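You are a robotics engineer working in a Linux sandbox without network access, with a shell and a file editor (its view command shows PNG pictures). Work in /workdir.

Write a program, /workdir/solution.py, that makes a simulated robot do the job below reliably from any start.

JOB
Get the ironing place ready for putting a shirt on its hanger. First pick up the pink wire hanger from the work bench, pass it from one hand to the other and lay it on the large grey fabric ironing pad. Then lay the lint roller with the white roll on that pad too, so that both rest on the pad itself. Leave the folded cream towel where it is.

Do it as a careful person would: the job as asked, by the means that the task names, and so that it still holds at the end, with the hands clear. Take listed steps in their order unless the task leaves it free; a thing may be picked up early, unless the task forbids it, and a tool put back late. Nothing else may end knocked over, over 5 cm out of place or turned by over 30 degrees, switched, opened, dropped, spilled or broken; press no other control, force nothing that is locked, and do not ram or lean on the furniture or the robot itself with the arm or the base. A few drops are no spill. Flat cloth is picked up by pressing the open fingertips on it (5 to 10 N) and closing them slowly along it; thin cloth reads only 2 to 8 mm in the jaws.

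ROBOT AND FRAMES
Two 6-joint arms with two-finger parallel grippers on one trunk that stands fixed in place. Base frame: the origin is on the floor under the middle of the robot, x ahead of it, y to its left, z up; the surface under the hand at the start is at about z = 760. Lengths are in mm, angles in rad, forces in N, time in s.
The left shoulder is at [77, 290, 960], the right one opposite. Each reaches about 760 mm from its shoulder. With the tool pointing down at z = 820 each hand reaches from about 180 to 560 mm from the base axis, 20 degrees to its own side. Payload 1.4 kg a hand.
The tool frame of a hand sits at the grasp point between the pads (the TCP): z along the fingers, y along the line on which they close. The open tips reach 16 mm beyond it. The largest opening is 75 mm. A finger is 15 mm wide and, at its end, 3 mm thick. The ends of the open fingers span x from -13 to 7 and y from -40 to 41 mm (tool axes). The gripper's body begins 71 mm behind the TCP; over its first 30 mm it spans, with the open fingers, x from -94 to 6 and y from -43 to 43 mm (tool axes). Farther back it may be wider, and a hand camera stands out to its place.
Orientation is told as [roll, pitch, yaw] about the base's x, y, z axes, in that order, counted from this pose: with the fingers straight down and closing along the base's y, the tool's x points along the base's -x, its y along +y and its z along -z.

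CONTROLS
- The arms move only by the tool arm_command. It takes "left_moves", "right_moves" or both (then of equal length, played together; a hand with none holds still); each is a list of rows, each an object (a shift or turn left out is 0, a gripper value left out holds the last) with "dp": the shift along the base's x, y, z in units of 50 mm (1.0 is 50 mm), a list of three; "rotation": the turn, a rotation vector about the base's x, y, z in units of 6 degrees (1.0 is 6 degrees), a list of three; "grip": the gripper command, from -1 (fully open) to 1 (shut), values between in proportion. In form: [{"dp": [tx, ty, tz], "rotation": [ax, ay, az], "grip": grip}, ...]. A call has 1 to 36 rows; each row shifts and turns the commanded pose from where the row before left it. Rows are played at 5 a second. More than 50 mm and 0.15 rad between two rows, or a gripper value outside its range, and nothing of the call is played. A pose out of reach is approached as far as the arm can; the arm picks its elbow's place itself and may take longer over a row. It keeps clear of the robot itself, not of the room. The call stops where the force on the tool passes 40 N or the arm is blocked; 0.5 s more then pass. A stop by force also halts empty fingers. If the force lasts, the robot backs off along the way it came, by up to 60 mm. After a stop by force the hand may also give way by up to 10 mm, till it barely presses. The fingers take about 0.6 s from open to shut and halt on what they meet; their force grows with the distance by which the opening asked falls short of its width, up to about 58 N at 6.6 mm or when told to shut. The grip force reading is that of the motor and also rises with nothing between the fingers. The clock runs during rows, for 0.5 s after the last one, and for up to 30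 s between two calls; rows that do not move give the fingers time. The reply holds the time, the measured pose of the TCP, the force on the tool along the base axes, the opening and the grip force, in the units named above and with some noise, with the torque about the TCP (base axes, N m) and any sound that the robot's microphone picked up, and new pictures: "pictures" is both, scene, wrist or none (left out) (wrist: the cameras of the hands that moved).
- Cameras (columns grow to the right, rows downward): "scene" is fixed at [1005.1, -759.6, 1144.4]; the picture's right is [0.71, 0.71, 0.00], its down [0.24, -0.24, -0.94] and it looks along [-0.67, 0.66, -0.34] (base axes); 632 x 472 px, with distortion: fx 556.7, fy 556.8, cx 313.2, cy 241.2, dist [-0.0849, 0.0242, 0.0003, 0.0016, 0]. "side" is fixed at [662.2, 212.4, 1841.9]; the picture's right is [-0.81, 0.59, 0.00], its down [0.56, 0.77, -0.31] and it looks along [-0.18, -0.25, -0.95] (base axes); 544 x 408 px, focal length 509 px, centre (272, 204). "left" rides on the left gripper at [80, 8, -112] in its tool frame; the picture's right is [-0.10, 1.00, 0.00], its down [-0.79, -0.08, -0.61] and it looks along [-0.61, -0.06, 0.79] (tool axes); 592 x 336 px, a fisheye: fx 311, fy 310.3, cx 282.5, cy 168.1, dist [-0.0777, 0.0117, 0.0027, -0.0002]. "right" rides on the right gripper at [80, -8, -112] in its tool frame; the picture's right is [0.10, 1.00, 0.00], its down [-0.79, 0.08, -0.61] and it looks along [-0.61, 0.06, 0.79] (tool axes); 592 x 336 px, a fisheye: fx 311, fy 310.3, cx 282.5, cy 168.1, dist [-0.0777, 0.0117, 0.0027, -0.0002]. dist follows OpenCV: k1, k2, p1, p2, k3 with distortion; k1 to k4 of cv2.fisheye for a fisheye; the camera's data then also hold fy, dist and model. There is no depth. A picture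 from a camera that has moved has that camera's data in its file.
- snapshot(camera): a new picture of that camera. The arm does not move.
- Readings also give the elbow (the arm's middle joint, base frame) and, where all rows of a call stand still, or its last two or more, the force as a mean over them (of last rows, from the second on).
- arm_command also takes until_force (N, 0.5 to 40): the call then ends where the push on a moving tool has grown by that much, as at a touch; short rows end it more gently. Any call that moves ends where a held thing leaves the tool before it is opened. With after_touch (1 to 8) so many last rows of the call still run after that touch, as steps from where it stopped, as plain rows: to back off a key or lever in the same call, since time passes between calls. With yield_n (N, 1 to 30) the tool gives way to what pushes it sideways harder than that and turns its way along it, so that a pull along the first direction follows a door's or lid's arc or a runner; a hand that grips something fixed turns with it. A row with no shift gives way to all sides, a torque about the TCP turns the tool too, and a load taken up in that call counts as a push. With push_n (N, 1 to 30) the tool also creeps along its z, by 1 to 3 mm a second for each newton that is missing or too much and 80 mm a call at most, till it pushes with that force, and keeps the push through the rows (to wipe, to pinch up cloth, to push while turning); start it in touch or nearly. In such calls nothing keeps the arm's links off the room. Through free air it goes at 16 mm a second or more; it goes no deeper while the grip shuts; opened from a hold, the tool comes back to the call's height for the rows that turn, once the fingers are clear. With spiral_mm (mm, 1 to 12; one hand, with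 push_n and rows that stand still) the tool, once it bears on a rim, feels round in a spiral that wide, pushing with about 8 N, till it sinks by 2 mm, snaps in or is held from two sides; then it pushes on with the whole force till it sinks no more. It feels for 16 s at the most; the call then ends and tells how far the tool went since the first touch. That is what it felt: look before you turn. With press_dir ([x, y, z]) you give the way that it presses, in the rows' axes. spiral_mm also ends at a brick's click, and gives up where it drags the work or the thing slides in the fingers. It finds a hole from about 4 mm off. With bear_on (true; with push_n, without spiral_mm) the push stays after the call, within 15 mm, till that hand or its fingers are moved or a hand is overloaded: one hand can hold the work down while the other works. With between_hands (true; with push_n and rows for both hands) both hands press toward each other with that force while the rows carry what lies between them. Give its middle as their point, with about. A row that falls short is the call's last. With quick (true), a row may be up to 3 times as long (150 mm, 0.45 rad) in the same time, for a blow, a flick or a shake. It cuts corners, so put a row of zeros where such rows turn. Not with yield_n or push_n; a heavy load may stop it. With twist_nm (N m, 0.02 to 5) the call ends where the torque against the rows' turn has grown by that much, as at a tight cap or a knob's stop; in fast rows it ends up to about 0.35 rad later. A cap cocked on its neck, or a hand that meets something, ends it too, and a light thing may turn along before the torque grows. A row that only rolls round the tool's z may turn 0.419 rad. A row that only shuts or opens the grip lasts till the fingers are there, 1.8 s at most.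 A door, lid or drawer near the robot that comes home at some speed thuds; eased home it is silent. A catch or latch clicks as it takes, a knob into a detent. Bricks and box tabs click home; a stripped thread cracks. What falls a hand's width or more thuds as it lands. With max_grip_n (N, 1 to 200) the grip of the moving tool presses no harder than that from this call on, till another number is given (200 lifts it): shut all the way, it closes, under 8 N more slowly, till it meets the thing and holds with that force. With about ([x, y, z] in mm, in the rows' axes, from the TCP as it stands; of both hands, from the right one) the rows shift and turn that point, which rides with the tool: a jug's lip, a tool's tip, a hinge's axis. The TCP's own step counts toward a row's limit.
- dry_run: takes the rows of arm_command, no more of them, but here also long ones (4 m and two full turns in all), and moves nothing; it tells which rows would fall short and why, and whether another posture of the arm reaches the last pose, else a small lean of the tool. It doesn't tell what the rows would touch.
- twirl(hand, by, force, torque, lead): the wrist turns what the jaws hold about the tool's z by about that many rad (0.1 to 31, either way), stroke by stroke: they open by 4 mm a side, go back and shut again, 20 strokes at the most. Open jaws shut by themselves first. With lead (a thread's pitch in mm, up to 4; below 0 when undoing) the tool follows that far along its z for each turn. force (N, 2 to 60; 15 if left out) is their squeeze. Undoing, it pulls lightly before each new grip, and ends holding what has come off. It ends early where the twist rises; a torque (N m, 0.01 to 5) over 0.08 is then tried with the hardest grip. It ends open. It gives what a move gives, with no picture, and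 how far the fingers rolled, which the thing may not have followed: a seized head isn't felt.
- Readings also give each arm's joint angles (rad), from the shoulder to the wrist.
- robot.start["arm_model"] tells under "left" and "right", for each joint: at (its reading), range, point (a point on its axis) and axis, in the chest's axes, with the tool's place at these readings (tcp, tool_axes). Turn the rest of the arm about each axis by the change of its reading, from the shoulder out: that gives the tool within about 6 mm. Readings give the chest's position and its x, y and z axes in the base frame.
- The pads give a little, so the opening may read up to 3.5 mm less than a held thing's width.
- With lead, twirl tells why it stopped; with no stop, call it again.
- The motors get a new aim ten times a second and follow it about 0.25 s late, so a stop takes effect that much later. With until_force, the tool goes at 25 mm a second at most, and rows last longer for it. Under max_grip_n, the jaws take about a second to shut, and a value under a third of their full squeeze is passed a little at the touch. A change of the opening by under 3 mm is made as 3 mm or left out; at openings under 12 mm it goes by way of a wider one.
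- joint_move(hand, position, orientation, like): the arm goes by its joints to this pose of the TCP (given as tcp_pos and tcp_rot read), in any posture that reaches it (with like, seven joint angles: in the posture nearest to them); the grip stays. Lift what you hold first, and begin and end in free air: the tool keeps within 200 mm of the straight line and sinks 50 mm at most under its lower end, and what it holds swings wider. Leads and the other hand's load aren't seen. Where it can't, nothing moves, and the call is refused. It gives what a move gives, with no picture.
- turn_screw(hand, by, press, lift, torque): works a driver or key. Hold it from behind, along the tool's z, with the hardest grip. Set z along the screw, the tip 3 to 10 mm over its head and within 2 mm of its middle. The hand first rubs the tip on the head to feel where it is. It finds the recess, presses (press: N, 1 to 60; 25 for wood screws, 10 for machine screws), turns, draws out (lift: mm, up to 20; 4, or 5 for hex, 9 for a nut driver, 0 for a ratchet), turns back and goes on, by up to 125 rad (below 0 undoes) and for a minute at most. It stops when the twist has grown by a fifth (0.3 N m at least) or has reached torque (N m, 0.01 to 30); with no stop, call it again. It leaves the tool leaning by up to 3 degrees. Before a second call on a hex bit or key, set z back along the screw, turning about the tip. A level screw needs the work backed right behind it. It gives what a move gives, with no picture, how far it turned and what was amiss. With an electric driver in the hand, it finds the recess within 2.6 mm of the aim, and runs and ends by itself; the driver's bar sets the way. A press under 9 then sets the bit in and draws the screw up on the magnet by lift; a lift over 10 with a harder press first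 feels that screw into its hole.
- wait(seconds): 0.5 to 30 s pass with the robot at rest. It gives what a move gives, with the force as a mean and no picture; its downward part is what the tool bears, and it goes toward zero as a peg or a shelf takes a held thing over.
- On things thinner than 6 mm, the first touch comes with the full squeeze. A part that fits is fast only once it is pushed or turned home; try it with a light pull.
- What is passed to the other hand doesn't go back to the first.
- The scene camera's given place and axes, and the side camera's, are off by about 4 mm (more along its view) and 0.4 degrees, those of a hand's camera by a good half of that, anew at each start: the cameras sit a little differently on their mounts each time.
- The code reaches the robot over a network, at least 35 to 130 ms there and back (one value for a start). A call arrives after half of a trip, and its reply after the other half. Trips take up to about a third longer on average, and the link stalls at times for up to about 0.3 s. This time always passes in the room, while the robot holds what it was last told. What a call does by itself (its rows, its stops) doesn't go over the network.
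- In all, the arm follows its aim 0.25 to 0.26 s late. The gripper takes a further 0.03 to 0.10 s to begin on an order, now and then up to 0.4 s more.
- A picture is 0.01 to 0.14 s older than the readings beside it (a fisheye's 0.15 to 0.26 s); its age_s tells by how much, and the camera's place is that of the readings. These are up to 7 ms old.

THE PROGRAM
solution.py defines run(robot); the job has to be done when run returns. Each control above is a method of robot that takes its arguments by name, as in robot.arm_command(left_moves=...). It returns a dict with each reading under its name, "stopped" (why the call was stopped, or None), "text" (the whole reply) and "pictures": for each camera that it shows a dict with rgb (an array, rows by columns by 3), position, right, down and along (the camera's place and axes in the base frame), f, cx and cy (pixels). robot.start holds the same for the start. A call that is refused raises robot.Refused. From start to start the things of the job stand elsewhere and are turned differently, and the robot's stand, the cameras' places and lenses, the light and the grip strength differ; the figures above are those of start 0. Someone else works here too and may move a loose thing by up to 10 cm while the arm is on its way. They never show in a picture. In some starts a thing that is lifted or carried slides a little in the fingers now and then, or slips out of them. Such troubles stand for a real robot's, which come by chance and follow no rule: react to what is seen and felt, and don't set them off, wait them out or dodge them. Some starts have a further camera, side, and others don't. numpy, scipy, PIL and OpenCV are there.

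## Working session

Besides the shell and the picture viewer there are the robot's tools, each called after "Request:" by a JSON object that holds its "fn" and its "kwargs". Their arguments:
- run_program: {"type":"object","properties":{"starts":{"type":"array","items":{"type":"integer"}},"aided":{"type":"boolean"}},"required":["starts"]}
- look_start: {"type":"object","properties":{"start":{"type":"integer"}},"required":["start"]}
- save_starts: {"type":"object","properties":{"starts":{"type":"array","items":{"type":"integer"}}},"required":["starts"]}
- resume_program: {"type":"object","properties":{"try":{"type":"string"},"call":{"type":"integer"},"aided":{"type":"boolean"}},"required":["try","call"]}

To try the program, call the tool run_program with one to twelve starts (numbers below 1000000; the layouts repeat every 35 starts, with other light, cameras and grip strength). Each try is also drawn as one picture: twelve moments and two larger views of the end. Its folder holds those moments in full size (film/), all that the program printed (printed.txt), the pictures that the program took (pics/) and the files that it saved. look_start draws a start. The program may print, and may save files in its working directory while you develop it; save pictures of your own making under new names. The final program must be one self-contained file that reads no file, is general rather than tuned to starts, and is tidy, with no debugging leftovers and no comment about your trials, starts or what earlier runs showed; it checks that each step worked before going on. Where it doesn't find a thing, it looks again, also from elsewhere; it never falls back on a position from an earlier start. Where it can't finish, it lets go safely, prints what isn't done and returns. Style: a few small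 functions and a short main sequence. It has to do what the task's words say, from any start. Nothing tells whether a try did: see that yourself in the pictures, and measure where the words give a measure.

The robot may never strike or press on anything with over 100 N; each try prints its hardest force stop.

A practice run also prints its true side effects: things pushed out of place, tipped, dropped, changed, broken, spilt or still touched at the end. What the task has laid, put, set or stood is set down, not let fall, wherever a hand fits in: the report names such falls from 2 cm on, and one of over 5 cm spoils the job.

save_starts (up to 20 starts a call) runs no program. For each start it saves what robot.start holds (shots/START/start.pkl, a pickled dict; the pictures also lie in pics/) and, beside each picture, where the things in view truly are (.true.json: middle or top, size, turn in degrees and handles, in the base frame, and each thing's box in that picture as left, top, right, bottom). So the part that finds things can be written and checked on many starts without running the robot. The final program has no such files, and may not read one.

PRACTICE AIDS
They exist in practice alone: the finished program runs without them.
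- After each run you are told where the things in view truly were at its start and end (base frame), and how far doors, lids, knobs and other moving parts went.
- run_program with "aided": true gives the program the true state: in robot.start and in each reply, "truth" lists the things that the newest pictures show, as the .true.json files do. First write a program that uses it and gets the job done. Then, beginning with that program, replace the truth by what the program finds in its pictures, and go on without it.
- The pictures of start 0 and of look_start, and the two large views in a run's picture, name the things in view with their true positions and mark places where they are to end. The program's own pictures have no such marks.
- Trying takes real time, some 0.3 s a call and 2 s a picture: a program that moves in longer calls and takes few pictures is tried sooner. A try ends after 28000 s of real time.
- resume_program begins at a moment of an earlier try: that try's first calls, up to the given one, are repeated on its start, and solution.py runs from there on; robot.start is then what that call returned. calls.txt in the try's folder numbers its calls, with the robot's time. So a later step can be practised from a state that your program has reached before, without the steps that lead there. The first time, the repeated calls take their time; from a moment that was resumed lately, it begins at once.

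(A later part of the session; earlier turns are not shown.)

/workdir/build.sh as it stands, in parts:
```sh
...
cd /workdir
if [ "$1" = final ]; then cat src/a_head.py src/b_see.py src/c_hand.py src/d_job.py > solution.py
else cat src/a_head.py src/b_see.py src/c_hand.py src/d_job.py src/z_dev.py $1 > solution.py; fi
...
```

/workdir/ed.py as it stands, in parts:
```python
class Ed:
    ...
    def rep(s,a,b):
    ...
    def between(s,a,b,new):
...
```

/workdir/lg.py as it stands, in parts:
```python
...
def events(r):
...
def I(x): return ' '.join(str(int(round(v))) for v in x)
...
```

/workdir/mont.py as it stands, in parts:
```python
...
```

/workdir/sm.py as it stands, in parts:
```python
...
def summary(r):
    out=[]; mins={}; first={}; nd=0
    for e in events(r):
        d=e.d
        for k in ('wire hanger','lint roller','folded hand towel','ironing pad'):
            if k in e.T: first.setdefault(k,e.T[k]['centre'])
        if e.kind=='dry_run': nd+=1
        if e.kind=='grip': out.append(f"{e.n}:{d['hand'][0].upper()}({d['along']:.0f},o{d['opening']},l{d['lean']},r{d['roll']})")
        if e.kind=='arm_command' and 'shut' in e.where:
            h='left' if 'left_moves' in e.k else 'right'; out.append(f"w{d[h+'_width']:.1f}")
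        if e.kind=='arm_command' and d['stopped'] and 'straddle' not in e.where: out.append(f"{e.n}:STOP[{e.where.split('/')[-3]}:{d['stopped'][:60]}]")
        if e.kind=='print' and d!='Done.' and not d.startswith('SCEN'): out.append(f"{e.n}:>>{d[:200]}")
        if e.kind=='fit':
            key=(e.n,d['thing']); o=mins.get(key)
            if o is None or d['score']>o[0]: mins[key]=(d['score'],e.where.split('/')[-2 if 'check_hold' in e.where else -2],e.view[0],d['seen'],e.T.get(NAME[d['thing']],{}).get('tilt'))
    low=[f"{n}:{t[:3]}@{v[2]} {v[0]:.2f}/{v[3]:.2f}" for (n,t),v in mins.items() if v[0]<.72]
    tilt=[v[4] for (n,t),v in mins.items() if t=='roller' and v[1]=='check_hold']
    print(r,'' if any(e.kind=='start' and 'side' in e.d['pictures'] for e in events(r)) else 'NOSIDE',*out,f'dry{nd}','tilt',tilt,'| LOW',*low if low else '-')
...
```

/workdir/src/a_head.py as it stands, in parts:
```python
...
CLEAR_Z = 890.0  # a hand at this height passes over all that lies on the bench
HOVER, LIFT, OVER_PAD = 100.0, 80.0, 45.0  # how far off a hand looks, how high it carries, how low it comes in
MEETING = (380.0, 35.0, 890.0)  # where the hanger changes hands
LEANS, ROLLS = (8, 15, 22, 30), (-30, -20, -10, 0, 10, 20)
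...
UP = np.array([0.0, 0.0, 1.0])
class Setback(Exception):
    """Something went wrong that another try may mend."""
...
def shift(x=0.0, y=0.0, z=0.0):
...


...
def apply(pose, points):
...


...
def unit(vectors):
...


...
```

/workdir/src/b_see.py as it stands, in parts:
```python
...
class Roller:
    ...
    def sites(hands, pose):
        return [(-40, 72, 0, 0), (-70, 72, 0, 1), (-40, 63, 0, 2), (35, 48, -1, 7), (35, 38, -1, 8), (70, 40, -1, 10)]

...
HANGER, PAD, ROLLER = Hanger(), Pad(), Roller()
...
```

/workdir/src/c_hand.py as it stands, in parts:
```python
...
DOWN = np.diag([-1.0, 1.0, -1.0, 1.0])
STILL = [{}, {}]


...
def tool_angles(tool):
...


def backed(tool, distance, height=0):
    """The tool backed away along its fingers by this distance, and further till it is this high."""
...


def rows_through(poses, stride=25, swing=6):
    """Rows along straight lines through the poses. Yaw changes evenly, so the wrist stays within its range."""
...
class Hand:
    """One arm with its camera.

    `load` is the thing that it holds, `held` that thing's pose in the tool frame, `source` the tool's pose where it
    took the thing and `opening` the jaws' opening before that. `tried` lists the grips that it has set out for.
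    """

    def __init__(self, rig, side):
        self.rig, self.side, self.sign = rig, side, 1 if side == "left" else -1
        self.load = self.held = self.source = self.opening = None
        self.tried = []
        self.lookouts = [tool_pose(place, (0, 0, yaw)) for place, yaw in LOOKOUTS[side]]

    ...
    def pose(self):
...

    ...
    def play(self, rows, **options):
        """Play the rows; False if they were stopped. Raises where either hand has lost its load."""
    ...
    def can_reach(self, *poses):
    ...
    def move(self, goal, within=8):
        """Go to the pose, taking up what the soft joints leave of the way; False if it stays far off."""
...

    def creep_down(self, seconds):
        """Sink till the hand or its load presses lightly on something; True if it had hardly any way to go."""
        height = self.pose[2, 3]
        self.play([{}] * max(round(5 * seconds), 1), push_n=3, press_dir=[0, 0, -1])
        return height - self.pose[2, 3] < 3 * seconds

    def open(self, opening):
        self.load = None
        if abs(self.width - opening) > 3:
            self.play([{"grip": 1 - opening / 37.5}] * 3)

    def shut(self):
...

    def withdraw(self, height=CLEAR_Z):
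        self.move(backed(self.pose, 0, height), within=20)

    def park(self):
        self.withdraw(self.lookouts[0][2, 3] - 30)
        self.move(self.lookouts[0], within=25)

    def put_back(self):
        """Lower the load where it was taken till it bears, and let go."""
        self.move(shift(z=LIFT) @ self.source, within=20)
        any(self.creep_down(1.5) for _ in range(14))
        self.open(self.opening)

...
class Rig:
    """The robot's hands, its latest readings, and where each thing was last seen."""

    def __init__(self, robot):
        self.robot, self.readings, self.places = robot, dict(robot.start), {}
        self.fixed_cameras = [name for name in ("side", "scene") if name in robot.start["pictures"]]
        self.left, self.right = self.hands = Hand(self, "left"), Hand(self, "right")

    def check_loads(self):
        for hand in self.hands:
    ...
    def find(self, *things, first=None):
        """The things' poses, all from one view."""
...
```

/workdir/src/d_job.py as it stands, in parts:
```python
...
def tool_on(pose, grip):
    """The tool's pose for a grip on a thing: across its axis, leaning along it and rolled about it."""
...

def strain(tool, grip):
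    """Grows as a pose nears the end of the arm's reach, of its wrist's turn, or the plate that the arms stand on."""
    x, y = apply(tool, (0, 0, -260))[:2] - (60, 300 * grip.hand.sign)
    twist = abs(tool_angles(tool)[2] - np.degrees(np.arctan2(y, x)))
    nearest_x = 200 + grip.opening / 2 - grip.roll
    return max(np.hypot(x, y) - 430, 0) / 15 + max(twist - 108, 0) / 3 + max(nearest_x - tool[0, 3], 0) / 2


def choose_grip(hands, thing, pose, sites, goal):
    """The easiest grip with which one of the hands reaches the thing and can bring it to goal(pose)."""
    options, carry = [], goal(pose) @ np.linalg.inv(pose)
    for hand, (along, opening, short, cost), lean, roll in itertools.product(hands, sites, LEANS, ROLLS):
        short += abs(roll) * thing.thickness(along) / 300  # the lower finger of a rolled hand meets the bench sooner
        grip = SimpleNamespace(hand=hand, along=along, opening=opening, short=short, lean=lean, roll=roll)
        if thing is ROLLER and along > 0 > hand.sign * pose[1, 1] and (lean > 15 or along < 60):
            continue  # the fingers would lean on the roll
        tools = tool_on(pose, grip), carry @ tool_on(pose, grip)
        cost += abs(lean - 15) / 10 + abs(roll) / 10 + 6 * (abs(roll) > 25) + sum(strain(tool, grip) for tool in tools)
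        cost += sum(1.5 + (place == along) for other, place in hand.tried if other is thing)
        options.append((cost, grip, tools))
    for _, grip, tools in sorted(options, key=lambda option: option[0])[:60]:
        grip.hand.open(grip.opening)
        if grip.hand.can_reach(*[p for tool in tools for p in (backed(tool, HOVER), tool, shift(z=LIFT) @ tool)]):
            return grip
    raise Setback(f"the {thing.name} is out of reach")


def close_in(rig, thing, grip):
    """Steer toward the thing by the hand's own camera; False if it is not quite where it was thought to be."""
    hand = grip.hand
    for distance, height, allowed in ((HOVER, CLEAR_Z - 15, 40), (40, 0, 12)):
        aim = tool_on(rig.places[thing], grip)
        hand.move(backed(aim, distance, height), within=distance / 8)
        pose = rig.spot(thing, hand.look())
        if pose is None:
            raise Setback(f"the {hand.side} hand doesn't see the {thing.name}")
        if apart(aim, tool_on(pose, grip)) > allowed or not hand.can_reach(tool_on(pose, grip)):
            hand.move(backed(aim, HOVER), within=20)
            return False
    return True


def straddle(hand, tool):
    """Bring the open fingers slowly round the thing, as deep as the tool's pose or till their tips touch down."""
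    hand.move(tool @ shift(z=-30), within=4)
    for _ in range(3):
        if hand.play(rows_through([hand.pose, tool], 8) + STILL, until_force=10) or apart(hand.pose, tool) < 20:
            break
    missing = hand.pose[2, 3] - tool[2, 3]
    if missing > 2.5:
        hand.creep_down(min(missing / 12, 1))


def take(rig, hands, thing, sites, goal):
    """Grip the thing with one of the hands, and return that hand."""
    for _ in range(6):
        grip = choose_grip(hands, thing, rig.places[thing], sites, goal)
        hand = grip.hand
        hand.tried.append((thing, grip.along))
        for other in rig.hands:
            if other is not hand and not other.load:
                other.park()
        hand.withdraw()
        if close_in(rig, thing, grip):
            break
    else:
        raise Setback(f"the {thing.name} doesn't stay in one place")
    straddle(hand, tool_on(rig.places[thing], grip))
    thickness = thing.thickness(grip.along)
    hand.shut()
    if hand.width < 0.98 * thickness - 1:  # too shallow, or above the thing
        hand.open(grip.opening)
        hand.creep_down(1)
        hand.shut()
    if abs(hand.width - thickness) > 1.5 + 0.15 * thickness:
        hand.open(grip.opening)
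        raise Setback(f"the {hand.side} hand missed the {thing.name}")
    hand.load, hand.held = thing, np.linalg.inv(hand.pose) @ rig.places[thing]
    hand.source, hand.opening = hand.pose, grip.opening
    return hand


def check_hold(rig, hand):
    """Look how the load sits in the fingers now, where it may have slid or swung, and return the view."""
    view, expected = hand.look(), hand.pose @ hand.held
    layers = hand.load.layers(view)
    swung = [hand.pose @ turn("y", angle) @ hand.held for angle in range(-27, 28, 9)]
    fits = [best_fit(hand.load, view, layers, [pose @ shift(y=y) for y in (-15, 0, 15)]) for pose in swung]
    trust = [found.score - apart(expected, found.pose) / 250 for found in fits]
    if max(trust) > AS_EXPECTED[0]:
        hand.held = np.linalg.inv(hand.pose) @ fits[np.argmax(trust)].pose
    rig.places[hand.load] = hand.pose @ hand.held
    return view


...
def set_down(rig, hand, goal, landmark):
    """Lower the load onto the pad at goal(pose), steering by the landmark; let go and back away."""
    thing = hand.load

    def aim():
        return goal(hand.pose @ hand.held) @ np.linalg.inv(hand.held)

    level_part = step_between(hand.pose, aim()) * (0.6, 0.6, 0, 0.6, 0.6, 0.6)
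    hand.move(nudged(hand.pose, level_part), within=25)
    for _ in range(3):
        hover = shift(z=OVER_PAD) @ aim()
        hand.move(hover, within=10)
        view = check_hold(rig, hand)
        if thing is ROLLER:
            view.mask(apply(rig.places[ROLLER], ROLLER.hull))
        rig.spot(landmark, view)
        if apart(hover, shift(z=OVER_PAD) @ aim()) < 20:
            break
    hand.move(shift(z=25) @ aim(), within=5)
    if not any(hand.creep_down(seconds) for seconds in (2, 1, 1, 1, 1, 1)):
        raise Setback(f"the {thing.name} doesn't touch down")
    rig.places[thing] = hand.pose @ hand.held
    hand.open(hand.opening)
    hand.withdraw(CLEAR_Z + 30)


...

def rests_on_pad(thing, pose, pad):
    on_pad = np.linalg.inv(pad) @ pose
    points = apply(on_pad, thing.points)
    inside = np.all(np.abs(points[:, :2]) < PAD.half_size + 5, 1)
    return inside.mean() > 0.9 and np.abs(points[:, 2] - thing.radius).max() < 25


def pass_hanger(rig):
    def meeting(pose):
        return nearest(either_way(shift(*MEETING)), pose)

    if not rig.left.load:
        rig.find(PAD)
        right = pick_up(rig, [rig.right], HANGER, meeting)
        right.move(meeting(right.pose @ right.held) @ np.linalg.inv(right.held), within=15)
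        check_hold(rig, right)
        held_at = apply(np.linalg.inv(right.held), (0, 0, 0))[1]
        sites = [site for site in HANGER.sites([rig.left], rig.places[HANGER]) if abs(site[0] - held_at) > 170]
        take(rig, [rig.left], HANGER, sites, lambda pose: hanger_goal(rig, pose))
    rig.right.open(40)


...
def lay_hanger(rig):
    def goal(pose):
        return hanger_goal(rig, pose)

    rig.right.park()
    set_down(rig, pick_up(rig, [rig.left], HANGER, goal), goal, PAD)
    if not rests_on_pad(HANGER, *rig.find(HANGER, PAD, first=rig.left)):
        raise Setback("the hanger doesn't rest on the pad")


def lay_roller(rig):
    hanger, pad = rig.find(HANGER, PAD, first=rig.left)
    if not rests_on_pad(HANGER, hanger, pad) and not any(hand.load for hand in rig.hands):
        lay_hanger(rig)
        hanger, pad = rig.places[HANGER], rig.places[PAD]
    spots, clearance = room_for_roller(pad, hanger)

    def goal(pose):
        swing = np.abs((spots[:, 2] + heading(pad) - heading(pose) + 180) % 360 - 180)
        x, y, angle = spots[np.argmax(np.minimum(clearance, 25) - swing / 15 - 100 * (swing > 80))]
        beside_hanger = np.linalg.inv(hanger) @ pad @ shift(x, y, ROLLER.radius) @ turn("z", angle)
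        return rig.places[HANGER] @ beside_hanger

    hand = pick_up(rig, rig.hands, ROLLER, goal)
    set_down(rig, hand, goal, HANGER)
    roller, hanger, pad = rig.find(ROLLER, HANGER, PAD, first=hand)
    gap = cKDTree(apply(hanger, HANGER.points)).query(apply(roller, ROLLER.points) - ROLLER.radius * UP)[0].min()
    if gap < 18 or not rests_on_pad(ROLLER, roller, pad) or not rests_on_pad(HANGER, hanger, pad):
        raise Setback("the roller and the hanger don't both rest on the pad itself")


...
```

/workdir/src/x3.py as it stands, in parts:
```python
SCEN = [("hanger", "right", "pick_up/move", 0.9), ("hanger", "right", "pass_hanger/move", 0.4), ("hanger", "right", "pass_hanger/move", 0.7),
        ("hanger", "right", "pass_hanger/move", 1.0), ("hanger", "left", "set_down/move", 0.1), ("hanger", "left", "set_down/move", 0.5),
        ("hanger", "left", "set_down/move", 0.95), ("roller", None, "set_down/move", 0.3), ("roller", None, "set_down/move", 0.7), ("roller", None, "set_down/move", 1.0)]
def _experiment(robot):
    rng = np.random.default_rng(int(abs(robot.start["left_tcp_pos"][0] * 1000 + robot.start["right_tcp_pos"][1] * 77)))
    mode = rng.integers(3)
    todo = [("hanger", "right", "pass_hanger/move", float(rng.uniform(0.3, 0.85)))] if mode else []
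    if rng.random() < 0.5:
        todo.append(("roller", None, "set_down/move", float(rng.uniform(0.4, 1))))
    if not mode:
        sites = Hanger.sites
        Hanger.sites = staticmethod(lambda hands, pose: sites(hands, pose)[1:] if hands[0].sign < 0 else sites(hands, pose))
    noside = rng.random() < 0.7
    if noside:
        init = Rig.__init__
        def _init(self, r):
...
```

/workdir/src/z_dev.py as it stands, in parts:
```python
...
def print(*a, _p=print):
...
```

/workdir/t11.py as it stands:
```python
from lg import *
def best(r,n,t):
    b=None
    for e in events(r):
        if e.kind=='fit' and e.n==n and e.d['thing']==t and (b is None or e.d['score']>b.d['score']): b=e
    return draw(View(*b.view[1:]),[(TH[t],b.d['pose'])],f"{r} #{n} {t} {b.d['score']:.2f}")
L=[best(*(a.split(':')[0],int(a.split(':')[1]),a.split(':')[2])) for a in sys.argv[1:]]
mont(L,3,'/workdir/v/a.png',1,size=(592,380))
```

```bash
cd /workdir && python3 - <<'E'
from ed import Ed
a=Ed('src/a_head.py')
a.rep("100.0, 80.0, 45.0","100.0, 80.0, 50.0")
b=Ed('src/b_see.py')
b.rep("[(-40, 72, 0, 0), (-70, 72, 0, 1), (-40, 63, 0, 2), (35, 48, -1, 7), (35, 38, -1, 8), (70, 40, -1, 10)]",
      "[(-40, 72, -5, 0), (-70, 72, -5, 1), (-42, 63, -5, 2), (35, 48, -4, 7), (35, 38, -4, 8), (70, 40, -4, 10)]")
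c=Ed('src/c_hand.py')
c.rep(''' `tried` lists the grips that it has set out for.''','')
c.rep('''        self.tried = []
''','')
c.rep('''STILL = [{}, {}]
''','''FINGERTIP, WRIST = 16.0, -260.0  # along the tool's z
STILL = [{}, {}]
''')
c.between('''    def creep_down(''','''    def open(''','''    def creep(self, seconds, way=-UP):
        """Feel along the way till the hand or its load presses lightly on something; True if it hardly moved."""
        start, way = self.pose[:3, 3], unit(way)
        self.play([{}] * max(round(5 * seconds), 1), push_n=3, press_dir=list(way))
        return (self.pose[:3, 3] - start) @ way < 3 * seconds

''')
c.rep("any(self.creep_down(1.5)","any(self.creep(1.5)")
c.between('''    def withdraw(''','''    def park(''','''    def overhang(self, tool):
        """How far the wrist would stand out toward the wall behind the pad."""
        pad = self.rig.places.get(PAD)
        return 0 if pad is None else max(apply(tool, (0, 0, WRIST))[1] - pad[1, 3] - 170, 0)

    def withdraw(self, height=CLEAR_Z):
        """Back out along the fingers and rise to this height, keeping the wrist off the wall."""
        if self.pose[2, 3] < height - 15:
            free, high = backed(self.pose, 30), backed(self.pose, 30, height)
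            high[1, 3] -= min(self.overhang(high), max(high[1, 3] - free[1, 3], 0))
            self.play(rows_through([self.pose, free, high]) + STILL)
            self.move(high, within=25)

''')
c.rep('''    """The robot's hands, its latest readings, and where each thing was last seen."""''',
'''    """The robot's hands, its latest readings, where each thing was last seen, and the grips that lately failed."""''')
c.rep('''        self.robot, self.readings, self.places = robot, dict(robot.start), {}''','''        self.robot, self.readings, self.places, self.failed = robot, dict(robot.start), {}, []''')
d=Ed('src/d_job.py')
d.between('''def strain(''','''def close_in''','''def strain(tool, grip):
    """Grows as a pose nears the end of the arm's reach or of its wrist's turn, the arms' base plate or the wall."""
    x, y = apply(tool, (0, 0, WRIST))[:2] - (60, 300 * grip.hand.sign)
    twist = abs(tool_angles(tool)[2] - np.degrees(np.arctan2(y, x)))
    nearest_x = 200 + grip.opening / 2 - grip.roll
    excess = np.hypot(x, y) - 430, twist - 108, nearest_x - tool[0, 3], grip.hand.overhang(backed(tool, 50))
    return np.sum(np.maximum(excess, 0) / (15, 3, 2, 5))


def choose_grip(hands, thing, pose, sites, goal, failed):
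    """The easiest grip with which one of the hands reaches the thing and can bring it to goal(pose)."""
    options, carry = [], goal(pose) @ np.linalg.inv(pose)
    for hand, (along, opening, short, cost), lean, roll in itertools.product(hands, sites, LEANS, ROLLS):
        if thing is ROLLER and along > 0 > hand.sign * pose[1, 1] and (lean > 15 or along < 60):
            continue  # the fingers would lean on the roll
        short += abs(roll) * thing.thickness(along) / 120  # the lower finger of a rolled hand meets the bench sooner
        grip = SimpleNamespace(hand=hand, along=along, opening=opening, short=short, lean=lean, roll=roll)
        tools = tool_on(pose, grip), carry @ tool_on(pose, grip)
        cost += abs(lean - 15) / 10 + abs(roll) / 10 + 6 * (abs(roll) > 25) + sum(strain(tool, grip) for tool in tools)
        cost += sum(2 * (other.hand is hand) + 5 * (abs(other.along - along) < 5) for other in failed)
        options.append((cost, grip, tools))
    for _, grip, tools in sorted(options, key=lambda option: option[0])[:80]:
        grip.hand.open(grip.opening)
        if grip.hand.can_reach(*[p for tool in tools for p in (backed(tool, HOVER), tool, shift(z=LIFT) @ tool)]):
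            return grip
    raise Setback(f"the {thing.name} is out of reach")


''')
d.rep("((HOVER, CLEAR_Z - 15, 40), (40, 0, 12))","((HOVER, CLEAR_Z - 15, 40), (60, 0, 12))")
d.rep("within=distance / 8)","within=distance / 9)")
d.between('''def straddle(''','''def check_hold''','''def straddle(hand, tool):
    """Bring the open fingers gently to the tool's pose or till they touch; return how far short they stay."""
    def way():
        return tool[:3, 3] - hand.pose[:3, 3]

    hand.move(backed(tool, 55), within=5)
    all(hand.play(rows_through([hand.pose, backed(tool, rest)], 8) + STILL, until_force=10) for rest in (25, 0))
    for _ in range(6):
        missing = way() @ tool[:3, 2]
        if missing < 2.5 or hand.creep(min(missing / 12, 1), way()):
            break
    return way() @ tool[:3, 2]


def grasp(rig, thing, grip):
    """Close the fingers on the thing, and check by their width that they hold it."""
    hand, thickness = grip.hand, thing.thickness(grip.along)
    if straddle(hand, tool_on(rig.places[thing], grip)) + grip.short > FINGERTIP + 6:
        raise Setback(f"something keeps the {hand.side} hand from the {thing.name}")
    hand.shut()
    if hand.width < 0.98 * thickness - 1:  # too shallow, or above the thing
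        hand.open(grip.opening)
        hand.creep(1)
        hand.shut()
    if abs(hand.width - thickness) > 1.5 + 0.15 * thickness:
        hand.open(grip.opening)
        raise Setback(f"the {hand.side} hand missed the {thing.name}")
    hand.load, hand.held = thing, np.linalg.inv(hand.pose) @ rig.places[thing]
    hand.source, hand.opening = hand.pose, grip.opening


def take(rig, hands, thing, sites, goal):
    """Grip the thing with one of the hands, planning anew where it has moved, and return that hand."""
    failed = rig.failed
    for _ in range(6):
        grip = choose_grip(hands, thing, rig.places[thing], sites, goal, failed)
        rig.failed = failed + [grip]  # until it holds
        for other in rig.hands:
            if other is not grip.hand and not other.load:
                other.park()
        grip.hand.withdraw()
        if close_in(rig, thing, grip):
            grasp(rig, thing, grip)
            rig.failed = []
            return grip.hand
    raise Setback(f"the {thing.name} doesn't stay in one place")


''')
d.rep("any(hand.creep_down(seconds)","any(hand.creep(seconds)")
d.between('''def rests_on_pad(''','''def pass_hanger''','''def rests_on_pad(thing, pose, pad):
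    points = apply(np.linalg.inv(pad) @ pose, thing.points)
    inside = np.all(np.abs(points[:, :2]) < PAD.half_size + 5, 1)
    return inside.mean() > 0.9 and np.abs(points[:, 2] - thing.radius).max() < 25


def hanger_lies_well(rig, first=None):
    return rests_on_pad(HANGER, *rig.find(HANGER, PAD, first=first))


def both_lie_well(rig, first=None):
    roller, hanger, pad = rig.find(ROLLER, HANGER, PAD, first=first)
    gap = cKDTree(apply(hanger, HANGER.points)[:, :2]).query(apply(roller, ROLLER.points)[:, :2])[0].min()
    return gap > 18 and rests_on_pad(ROLLER, roller, pad) and rests_on_pad(HANGER, hanger, pad)


''')
d.between('''    if not rests_on_pad(HANGER, *rig.find(HANGER, PAD, first=rig.left)):''','''        raise Setback("the hanger''','''    if not (hanger_lies_well(rig, rig.left) or hanger_lies_well(rig)):
''')
d.between('''    hanger, pad = rig.find(HANGER, PAD, first=rig.left)
''','''    spots, clearance''','''    if not (hanger_lies_well(rig, rig.left) or hanger_lies_well(rig) or rig.left.load or rig.right.load):
        lay_hanger(rig)
    hanger, pad = rig.places[HANGER], rig.places[PAD]
''')
d.between('''    roller, hanger, pad = rig.find(ROLLER, HANGER, PAD, first=hand)''','''        raise Setback("the roller and''','''    if not (both_lie_well(rig, hand) or both_lie_well(rig)):
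''')
d.rep("tries=6","tries=12")
x=Ed('src/x3.py')
x.between('''    mode = rng''','''    noside = ''','''    mode = 1
    todo = [SCEN[rng.integers(7)]] if rng.random() < 0.3 else []
    if rng.random() < 0.8:
        todo.append(("roller", None, "set_down/move", float(rng.uniform(0.3, 1))))
''')
x.rep("< 0.7\n","< 0.4\n")
E
sed -i "s/if e.kind=='print' and/if e.kind=='arm_command' and max(np.linalg.norm(d[h+'_ft_force']) for h in('left','right'))>16: out.append(f\"{e.n}:F{max(np.linalg.norm(d[h+'_ft_force']) for h in('left','right')):.0f}@{e.where.split('\/')[-3]}\")\n        if e.kind=='print' and/; s/d\[:200\]/d[9:200].replace('slipped out of the','slip')/" sm.py
./build.sh src/x3.py
```

```text
969 solution.py
```

Request:
{"fn": "run_program", "kwargs": {"starts": [76,87,92,105,97,104], "aided": true}}

```text
start 76: the program ran to its end; ended at 208 s after 126 calls; force stops 0; side effects: none; picture: runs/017_start76/film.png
truly, at the start (base frame, mm): wire hanger middle [634.0, -200.0, 818.0], turned 90.0 degrees; ironing pad middle [520.0, 230.0, 767.0], turned 90.0 degrees; lint roller middle [392.0, -125.0, 786.0], turned -94.0 degrees; left bench drawer middle [462.0, 183.0, 632.0], slid to 0.0 (shut 0.0, open 330.0); folded hand towel middle [545.0, -191.0, 787.0], turned 90.0 degrees; middle bench drawer middle [462.0, -270.0, 632.0], slid to 0.0 (shut 0.0, open 330.0)
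truly, at the end (base frame, mm): wire hanger middle [566.0, 271.0, 776.0], turned 122.0 degrees; ironing pad middle [520.0, 230.0, 767.0], turned 90.0 degrees; lint roller middle [456.0, 145.0, 800.0], turned -82.0 degrees; bench light switch rocker middle [330.0, 495.0, 1243.0], turned to 7.0 degrees (shut -7.0, open 7.0); door handle middle [-57.0, 532.0, 1000.0], turned to -0.0 degrees (shut 0.0, open 40.0); left bench drawer middle [462.0, 183.0, 632.0], slid to 0.0 (shut 0.0, open 330.0)
truly, parts that move: left bench drawer slides from 0 (shut) to 330 (open) mm: 0 at the start, 0 to 0 on the way, 0 at the end; middle bench drawer slides from 0 (shut) to 330 (open) mm: 0 at the start, 0 to 0 on the way, 0 at the end; bench light switch rocker turns from -7 (shut) to 7 (open) degrees: 7 at the start, 7 to 7 on the way, 7 at the end; door handle turns from 0 (shut) to 40 (open) degrees: -0 at the start, -0 to -0 on the way, -0 at the end
SCEN [('hanger', 0.4), ('roller', 0.46)]  noside
Setback: the hanger slipped out of the right hand.
Setback: the roller slipped out of the left hand.
Done.

start 87: the program ran to its end; ended at 207 s after 171 calls; force stops 0; side effects: none; picture: runs/017_start87/film.png
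truly, at the start (base frame, mm): wire hanger middle [484.0, -250.0, 818.0], turned 90.0 degrees; ironing pad middle [370.0, 180.0, 767.0], turned 90.0 degrees; lint roller middle [222.0, -159.0, 786.0], turned -74.0 degrees; folded hand towel middle [395.0, -241.0, 787.0], turned 90.0 degrees; iron cord middle [487.0, 421.0, 916.0]
truly, at the end (base frame, mm): wire hanger middle [416.0, 222.0, 776.0], turned 123.0 degrees; ironing pad middle [370.0, 180.0, 767.0], turned 90.0 degrees; lint roller middle [287.0, 129.0, 800.0], turned -63.0 degrees; iron cord middle [487.0, 421.0, 916.0]; bench light switch rocker middle [180.0, 445.0, 1243.0], turned to 7.0 degrees (shut -7.0, open 7.0); folded hand towel middle [396.0, -241.0, 787.0], turned 90.0 degrees; iron plug middle [430.0, 448.0, 1300.0], turned 0.0 degrees
truly, parts that move: bench light switch rocker turns from -7 (shut) to 7 (open) degrees: 7 at the start, 7 to 7 on the way, 7 at the end
SCEN [('roller', 0.52)]  noside
Setback: the roller doesn't stay in one place.
Setback: the roller slipped out of the right hand.
Done.

start 92: the program ran to its end; ended at 162 s after 110 calls; force stops 0; side effects: none; picture: runs/017_start92/film.png
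truly, at the start (base frame, mm): wire hanger middle [484.0, -250.0, 818.0], turned 90.0 degrees; ironing pad middle [370.0, 180.0, 767.0], turned 90.0 degrees; lint roller middle [235.0, -209.0, 786.0], turned 80.0 degrees; folded hand towel middle [395.0, -241.0, 787.0], turned 90.0 degrees; iron cord middle [487.0, 421.0, 916.0]
truly, at the end (base frame, mm): wire hanger middle [409.0, 225.0, 776.0], turned 123.0 degrees; ironing pad middle [370.0, 180.0, 767.0], turned 90.0 degrees; lint roller middle [295.0, 111.0, 800.0], turned 117.0 degrees; iron cord middle [487.0, 421.0, 916.0]; bench light switch rocker middle [180.0, 445.0, 1243.0], turned to 7.0 degrees (shut -7.0, open 7.0); folded hand towel middle [399.0, -241.0, 787.0], turned 93.0 degrees; iron plug middle [430.0, 448.0, 1300.0], turned 0.0 degrees
truly, parts that move: bench light switch rocker turns from -7 (shut) to 7 (open) degrees: 7 at the start, 7 to 7 on the way, 7 at the end
SCEN [('roller', 0.98)]  
Setback: the right hand missed the hanger.
Setback: the roller slipped out of the left hand.
Done.

start 105: the program ran to its end; ended at 931 s after 397 calls; force stops 0; side effects: none; picture: runs/017_start105/film.png
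truly, at the start (base frame, mm): wire hanger middle [634.0, -200.0, 818.0], turned 90.0 degrees; ironing pad middle [520.0, 230.0, 767.0], turned 90.0 degrees; lint roller middle [401.0, -156.0, 786.0], turned 90.0 degrees; bench light switch rocker middle [330.0, 495.0, 1243.0], turned to 7.0 degrees (shut -7.0, open 7.0); folded hand towel middle [545.0, -191.0, 787.0], turned 90.0 degrees; middle bench drawer middle [463.0, -270.0, 632.0], slid to 0.0 (shut 0.0, open 330.0); left bench drawer middle [462.0, 184.0, 632.0], slid to 0.0 (shut 0.0, open 330.0)
truly, at the end (base frame, mm): wire hanger middle [563.0, 274.0, 776.0], turned 123.0 degrees; ironing pad middle [520.0, 230.0, 767.0], turned 90.0 degrees; lint roller middle [286.0, -24.0, 143.0], turned 175.0 degrees; bench light switch rocker middle [330.0, 495.0, 1243.0], turned to 7.0 degrees (shut -7.0, open 7.0); door handle middle [-57.0, 532.0, 1000.0], turned to -0.0 degrees (shut 0.0, open 40.0); left bench drawer middle [462.0, 184.0, 632.0], slid to 0.0 (shut 0.0, open 330.0); folded hand towel middle [545.0, -191.0, 787.0], turned 90.0 degrees
truly, parts that move: bench light switch rocker turns from -7 (shut) to 7 (open) degrees: 7 at the start, 7 to 7 on the way, 7 at the end; middle bench drawer slides from 0 (shut) to 330 (open) mm: 0 at the start, 0 to 0 on the way, 0 at the end; left bench drawer slides from 0 (shut) to 330 (open) mm: 0 at the start, 0 to 0 on the way, 0 at the end; door handle turns from 0 (shut) to 40 (open) degrees: -0 at the start, -0 to -0 on the way, -0 at the end; right bench drawer slides from 0 (shut) to 330 (open) mm: 0 at the start, 0 to 0 on the way, 0 at the end
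SCEN [('roller', 0.95)]  noside
Setback: the roller slipped out of the right hand.
Setback: no view shows the roller.
Setback: no view shows the roller.
Setback: no view shows the roller.
Setback: no view shows the roller.
Setback: no view shows the roller.
Setback: no view shows the roller.
Setback: no view shows the roller.
Setback: no view shows the roller.
Setback: no view shows the roller.
Setback: no view shows the roller.
Setback: no view shows the roller.
Not done: lay the lint roller on the pad

start 97: the program ran to its end; ended at 150 s after 95 calls; force stops 0; side effects: none; picture: runs/017_start97/film.png
truly, at the start (base frame, mm): wire hanger middle [534.0, -200.0, 818.0], turned 90.0 degrees; ironing pad middle [420.0, 230.0, 767.0], turned 90.0 degrees; lint roller middle [265.0, -189.0, 786.0], turned -76.0 degrees; left bench drawer middle [362.0, 183.0, 632.0], slid to 0.0 (shut 0.0, open 330.0); folded hand towel middle [445.0, -191.0, 787.0], turned 90.0 degrees; middle bench drawer middle [363.0, -270.0, 632.0], slid to 0.0 (shut 0.0, open 330.0); iron cord middle [537.0, 471.0, 916.0]; right bench drawer middle [363.0, -723.0, 632.0], slid to 0.0 (shut 0.0, open 330.0)
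truly, at the end (base frame, mm): wire hanger middle [463.0, 274.0, 776.0], turned 123.0 degrees; ironing pad middle [420.0, 230.0, 767.0], turned 90.0 degrees; lint roller middle [346.0, 171.0, 800.0], turned -63.0 degrees; bench light switch rocker middle [230.0, 495.0, 1243.0], turned to 7.0 degrees (shut -7.0, open 7.0); iron cord middle [537.0, 471.0, 916.0]; left bench drawer middle [362.0, 183.0, 632.0], slid to 0.0 (shut 0.0, open 330.0); folded hand towel middle [445.0, -191.0, 787.0], turned 90.0 degrees; middle bench drawer middle [363.0, -270.0, 632.0], slid to 0.0 (shut 0.0, open 330.0)
truly, parts that move: left bench drawer slides from 0 (shut) to 330 (open) mm: 0 at the start, 0 to 0 on the way, 0 at the end; middle bench drawer slides from 0 (shut) to 330 (open) mm: 0 at the start, 0 to 0 on the way, 0 at the end; right bench drawer slides from 0 (shut) to 330 (open) mm: 0 at the start, 0 to 0 on the way, 0 at the end; bench light switch rocker turns from -7 (shut) to 7 (open) degrees: 7 at the start, 7 to 7 on the way, 7 at the end
SCEN [('roller', 0.33)]  
Setback: the roller slipped out of the left hand.
Done.

start 104: the program ran to its end; ended at 154 s after 99 calls; force stops 0; side effects: none; picture: runs/017_start104/film.png
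truly, at the start (base frame, mm): wire hanger middle [484.0, -250.0, 818.0], turned 90.0 degrees; ironing pad middle [370.0, 180.0, 767.0], turned 90.0 degrees; lint roller middle [224.0, -204.0, 786.0], turned 93.0 degrees; folded hand towel middle [395.0, -241.0, 787.0], turned 90.0 degrees; iron cord middle [487.0, 421.0, 916.0]
truly, at the end (base frame, mm): wire hanger middle [412.0, 227.0, 776.0], turned 123.0 degrees; ironing pad middle [370.0, 180.0, 767.0], turned 90.0 degrees; lint roller middle [299.0, 105.0, 800.0], turned 118.0 degrees; iron cord middle [487.0, 421.0, 916.0]; bench light switch rocker middle [180.0, 445.0, 1243.0], turned to 7.0 degrees (shut -7.0, open 7.0); folded hand towel middle [395.0, -241.0, 787.0], turned 90.0 degrees; iron plug middle [430.0, 448.0, 1300.0], turned 0.0 degrees
truly, parts that move: bench light switch rocker turns from -7 (shut) to 7 (open) degrees: 7 at the start, 7 to 7 on the way, 7 at the end
SCEN []  
Setback: the roller slipped out of the left hand.
Done.
```

```bash
cd /workdir; python3 sm.py 017_start76 017_start8 017_start9 017_start104 | cut -c1-640; python3 lg.py s 017_start105 60 90 | grep -E "GRIP|>>|shut|pick_up/move|r0 |set_down|stopped" | cut -c1-150; python3 lg.py s 017_start92 4 22 | grep -v dry | cut -c1-150 | head -22
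```

```text
017_start104  7:R(-155,o32,l8,r0) w3.6 24:L(30,o32,l15,r0) w3.6 51:L(-40,o72,l22,r10) 55:L(-40,o72,l30,r20) w50.8 69:STOP[set_down:stopped in row 4 (left hand): the held thing left the tool; ] 69:>>the roller slip left hand. 75:L(-40,o72,l15,r20) w50.8 dry16 tilt [] | LOW 2:han@side 0.59/1.00 72:rol@side 0.53/1.00 87:rol@left 0.72/0.70
017_start76  4:R(-155,o32,l8,r-20) w3.5 18:>>the hanger slip right hand. 22:R(-155,o32,l15,r0) w3.2 40:L(30,o32,l15,r0) w3.5 69:L(-40,o72,l15,r-20) 72:L(-40,o72,l30,r-20) w51.0 87:>>the roller slip left hand. 99:L(-40,o72,l30,r-10) w48.7 dry16 tilt [] | LOW 88:han@left 0.48/0.54 90:rol@scene 0.67/1.00 93:rol@scene 0.67/1.00 94:rol@left 0.43/1.00 95:rol@right 0.35/1.00 113:rol@left 0.10/0.63 116:rol@left 0.37/0.62 118:rol@left 0.34/0.62 118:han@left 0.64/0.62 124:han@left 0.70/0.21
017_start87  6:R(-155,o32,l8,r0) w3.4 25:L(30,o32,l22,r0) w3.6 50:R(-70,o72,l15,r0) 61:R(-42,o63,l15,r0) 73:R(-42,o63,l15,r0) 85:R(-42,o63,l15,r0) 96:R(-42,o63,l15,r0) 108:R(-42,o63,l15,r0) 114:>>the roller doesn't stay in one place. 124:R(-70,o72,l15,r0) w50.9 138:>>the roller slip right hand. 143:R(-40,o72,l15,r0) w51.1 dry47 tilt [] | LOW 137:rol@right 0.72/0.59
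017_start92  5:R(-155,o32,l15,r10) w21.9 18:>>the right hand missed the hanger. 22:R(-75,o32,l15,r0) w3.3 39:L(155,o32,l8,r0) w3.3 66:L(-40,o72,l22,r0) w50.7 80:>>the roller slip left hand. 85:L(-40,o72,l15,r0) w50.7 dry16 tilt [] | LOW 82:han@left 0.63/0.19
017_start97  4:R(-155,o32,l15,r0) w3.7 21:L(30,o32,l15,r0) w3.7 49:L(-40,o72,l30,r0) w51.0 63:>>the roller slip left hand. 68:L(-40,o72,l22,r0) w51.0 dry12 tilt [] | LOW 62:rol@left 0.71/0.53 64:han@left 0.39/1.00
5   GRIP hand=right along=-155 opening=32 short=1 lean=15 roll=10
6 9s pick_up/take/park/move/send l n17 [231 278 990|0 0 -90] F[1 -2 1] w75.0 
7 13s pick_up/take/close_in/move/send r n17 [407 -427 918|10 -15 87] F[-5 2 -1] w31.8 
8   close_in right hanger r45 0.94/0.75 [383 -240 821 h2] d[-7 9 1 2 1 2] [484 -250 818 y90 t90]
10 15s pick_up/take/close_in/move/send r n4 [400 -415 872|10 -15 89] F[3 -2 1] w31.8 
11   close_in right hanger r45 0.88/0.61 [385 -241 821 h2] d[2 -1 0 0 0 0] [484 -250 818 y90 t90]
13 17s pick_up/take/grasp/straddle/move/send r n3 [397 -410 866|11 -15 89] F[3 -2 1] w31.8 
14 19s pick_up/take/grasp/straddle/send r n6 [394 -402 841|10 -14 89] F[5 -2 0] w31.8 
15 21s pick_up/take/grasp/straddle/send r n6 [393 -399 822|9 -14 90] F[0 -1 2] w31.8 
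16 23s pick_up/take/grasp/straddle/creep/send r n3 [389 -396 814|9 -14 90] F[0 -1 1] w31.8 
17 24s pick_up/take/grasp/shut/send r n4 [388 -396 814|10 -14 90] F[0 0 1] w21.9 
18 26s pick_up/take/grasp/open/send r n3 [388 -395 814|10 -14 89] F[0 1 1] w32.1 
18   >> Setback: the right hand missed the hanger.
19 27s send r n6 [398 -411 880|11 -15 89] F[1 0 -3] w32.1 
20   find side pad r45 0.96/0.74 [370 181 779 h-0] d[0 0 0 0 0 0] [370 180 767 y90 t0]
21   find side hanger r45 0.96/1.00 [395 -249 819 h-0] d[11 -8 -2 -2 -2 -2] [489 -250 817 y90 t90]
22   GRIP hand=right along=-75 opening=32 short=5 lean=15 roll=0
```

```bash
cd /workdir && cat > t17.py <<'E'
from lg import *
import os
for r in sorted(os.listdir('runs')):
    if r<'013': continue
    ev=list(events(r))
    for i,e in enumerate(ev):
        if e.kind=='print' and 'roller slipped' in e.d:
            c=[x for x in ev[:i] if x.kind=='arm_command'][-1]; h='left' if 'left_moves' in c.k else 'right'
            real=bool(c.d['stopped']) and not any('grip' in x for x in c.k[h+'_moves'])
            g=[x for x in ev[:i] if x.kind=='grip'][-1].d
            sh=[x for x in ev[:i] if x.kind=='arm_command' and 'shut' in x.where][-1]
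            nx=[x for x in ev[i:] if x.kind=='fit' and x.d['thing']=='roller' and x.d['score']>.7]
            p0=np.array(sh.T['lint roller']['centre'])+np.array(c.d[h+'_tcp_pos'])-sh.d[h+'_tcp_pos']
            p1=np.array(nx[0].T['lint roller']['centre']) if nx else p0*0
            print(r[1:3]+r[9:],'REAL' if real else 'made',f"roll{g['roll']} a{g['along']} dt{c.d['t']-sh.d['t']:.1f} at",I(p0),'moved',I((p1-p0)[:2]))
E
python3 t17.py; python3 t11.py 017_start92:11:hanger 017_start76:113:roller 017_start76:118:roller
```

```text
1338 REAL roll20 a45 dt5.5 at 262 160 877 moved -75 -18
1342 REAL roll0 a45 dt1.4 at 271 -167 854 moved -3 5
1454 REAL roll0 a-40 dt2.1 at 306 -214 853 moved -6 8
1571 made roll0 a-40 dt6.9 at 367 120 874 moved 0 -21
1572 made roll0 a-40 dt8.4 at 337 116 879 moved -42 -30
1574 made roll0 a-40 dt7.7 at 335 226 892 moved -13 -22
1575 made roll20 a-70 dt9.2 at 258 147 882 moved 40 -14
1576 REAL roll-30 a-40 dt1.4 at 393 -125 860 moved 15 -40
1576 made roll-20 a-70 dt6.3 at 432 -72 873 moved -17 -47
1576 REAL roll-30 a-40 dt2.0 at 423 -118 860 moved 5 -31
1576 REAL roll-20 a-70 dt1.9 at 424 -151 853 moved 3 -25
1577 made roll0 a-40 dt8.7 at 335 52 883 moved -23 -24
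1578 made roll0 a-40 dt7.3 at 309 143 885 moved 22 -18
1579 made roll-20 a-40 dt6.3 at 284 -140 869 moved -18 -15
1676 made roll-20 a-40 dt7.4 at 417 -38 880 moved -19 -18
1676 REAL roll-10 a-70 dt3.4 at 400 -57 872 moved 31 -15
1686 made roll0 a-40 dt6.6 at 367 142 859 moved -10 -21
1687 REAL roll10 a-40 dt1.8 at 223 -158 856 moved -19 4
1687 made roll20 a-70 dt6.1 at 227 -94 857 moved 25 -23
1687 REAL roll0 a-40 dt2.2 at 248 -116 853 moved 1 -18
1687 REAL roll0 a-40 dt1.8 at 248 -134 853 moved -2 6
17104 REAL roll20 a-40 dt6.1 at 244 -121 875 moved -22 -48
17105 made roll-20 a-40 dt7.2 at 431 19 867 moved -431 -19
1776 made roll-20 a-40 dt7.5 at 419 -38 881 moved -4 -4
1787 made roll0 a-70 dt6.4 at 252 -104 863 moved -7 -66
1792 made roll0 a-40 dt7.1 at 259 -26 859 moved 8 -13
1797 made roll0 a-40 dt7.2 at 282 -127 878 moved -7 -11
```

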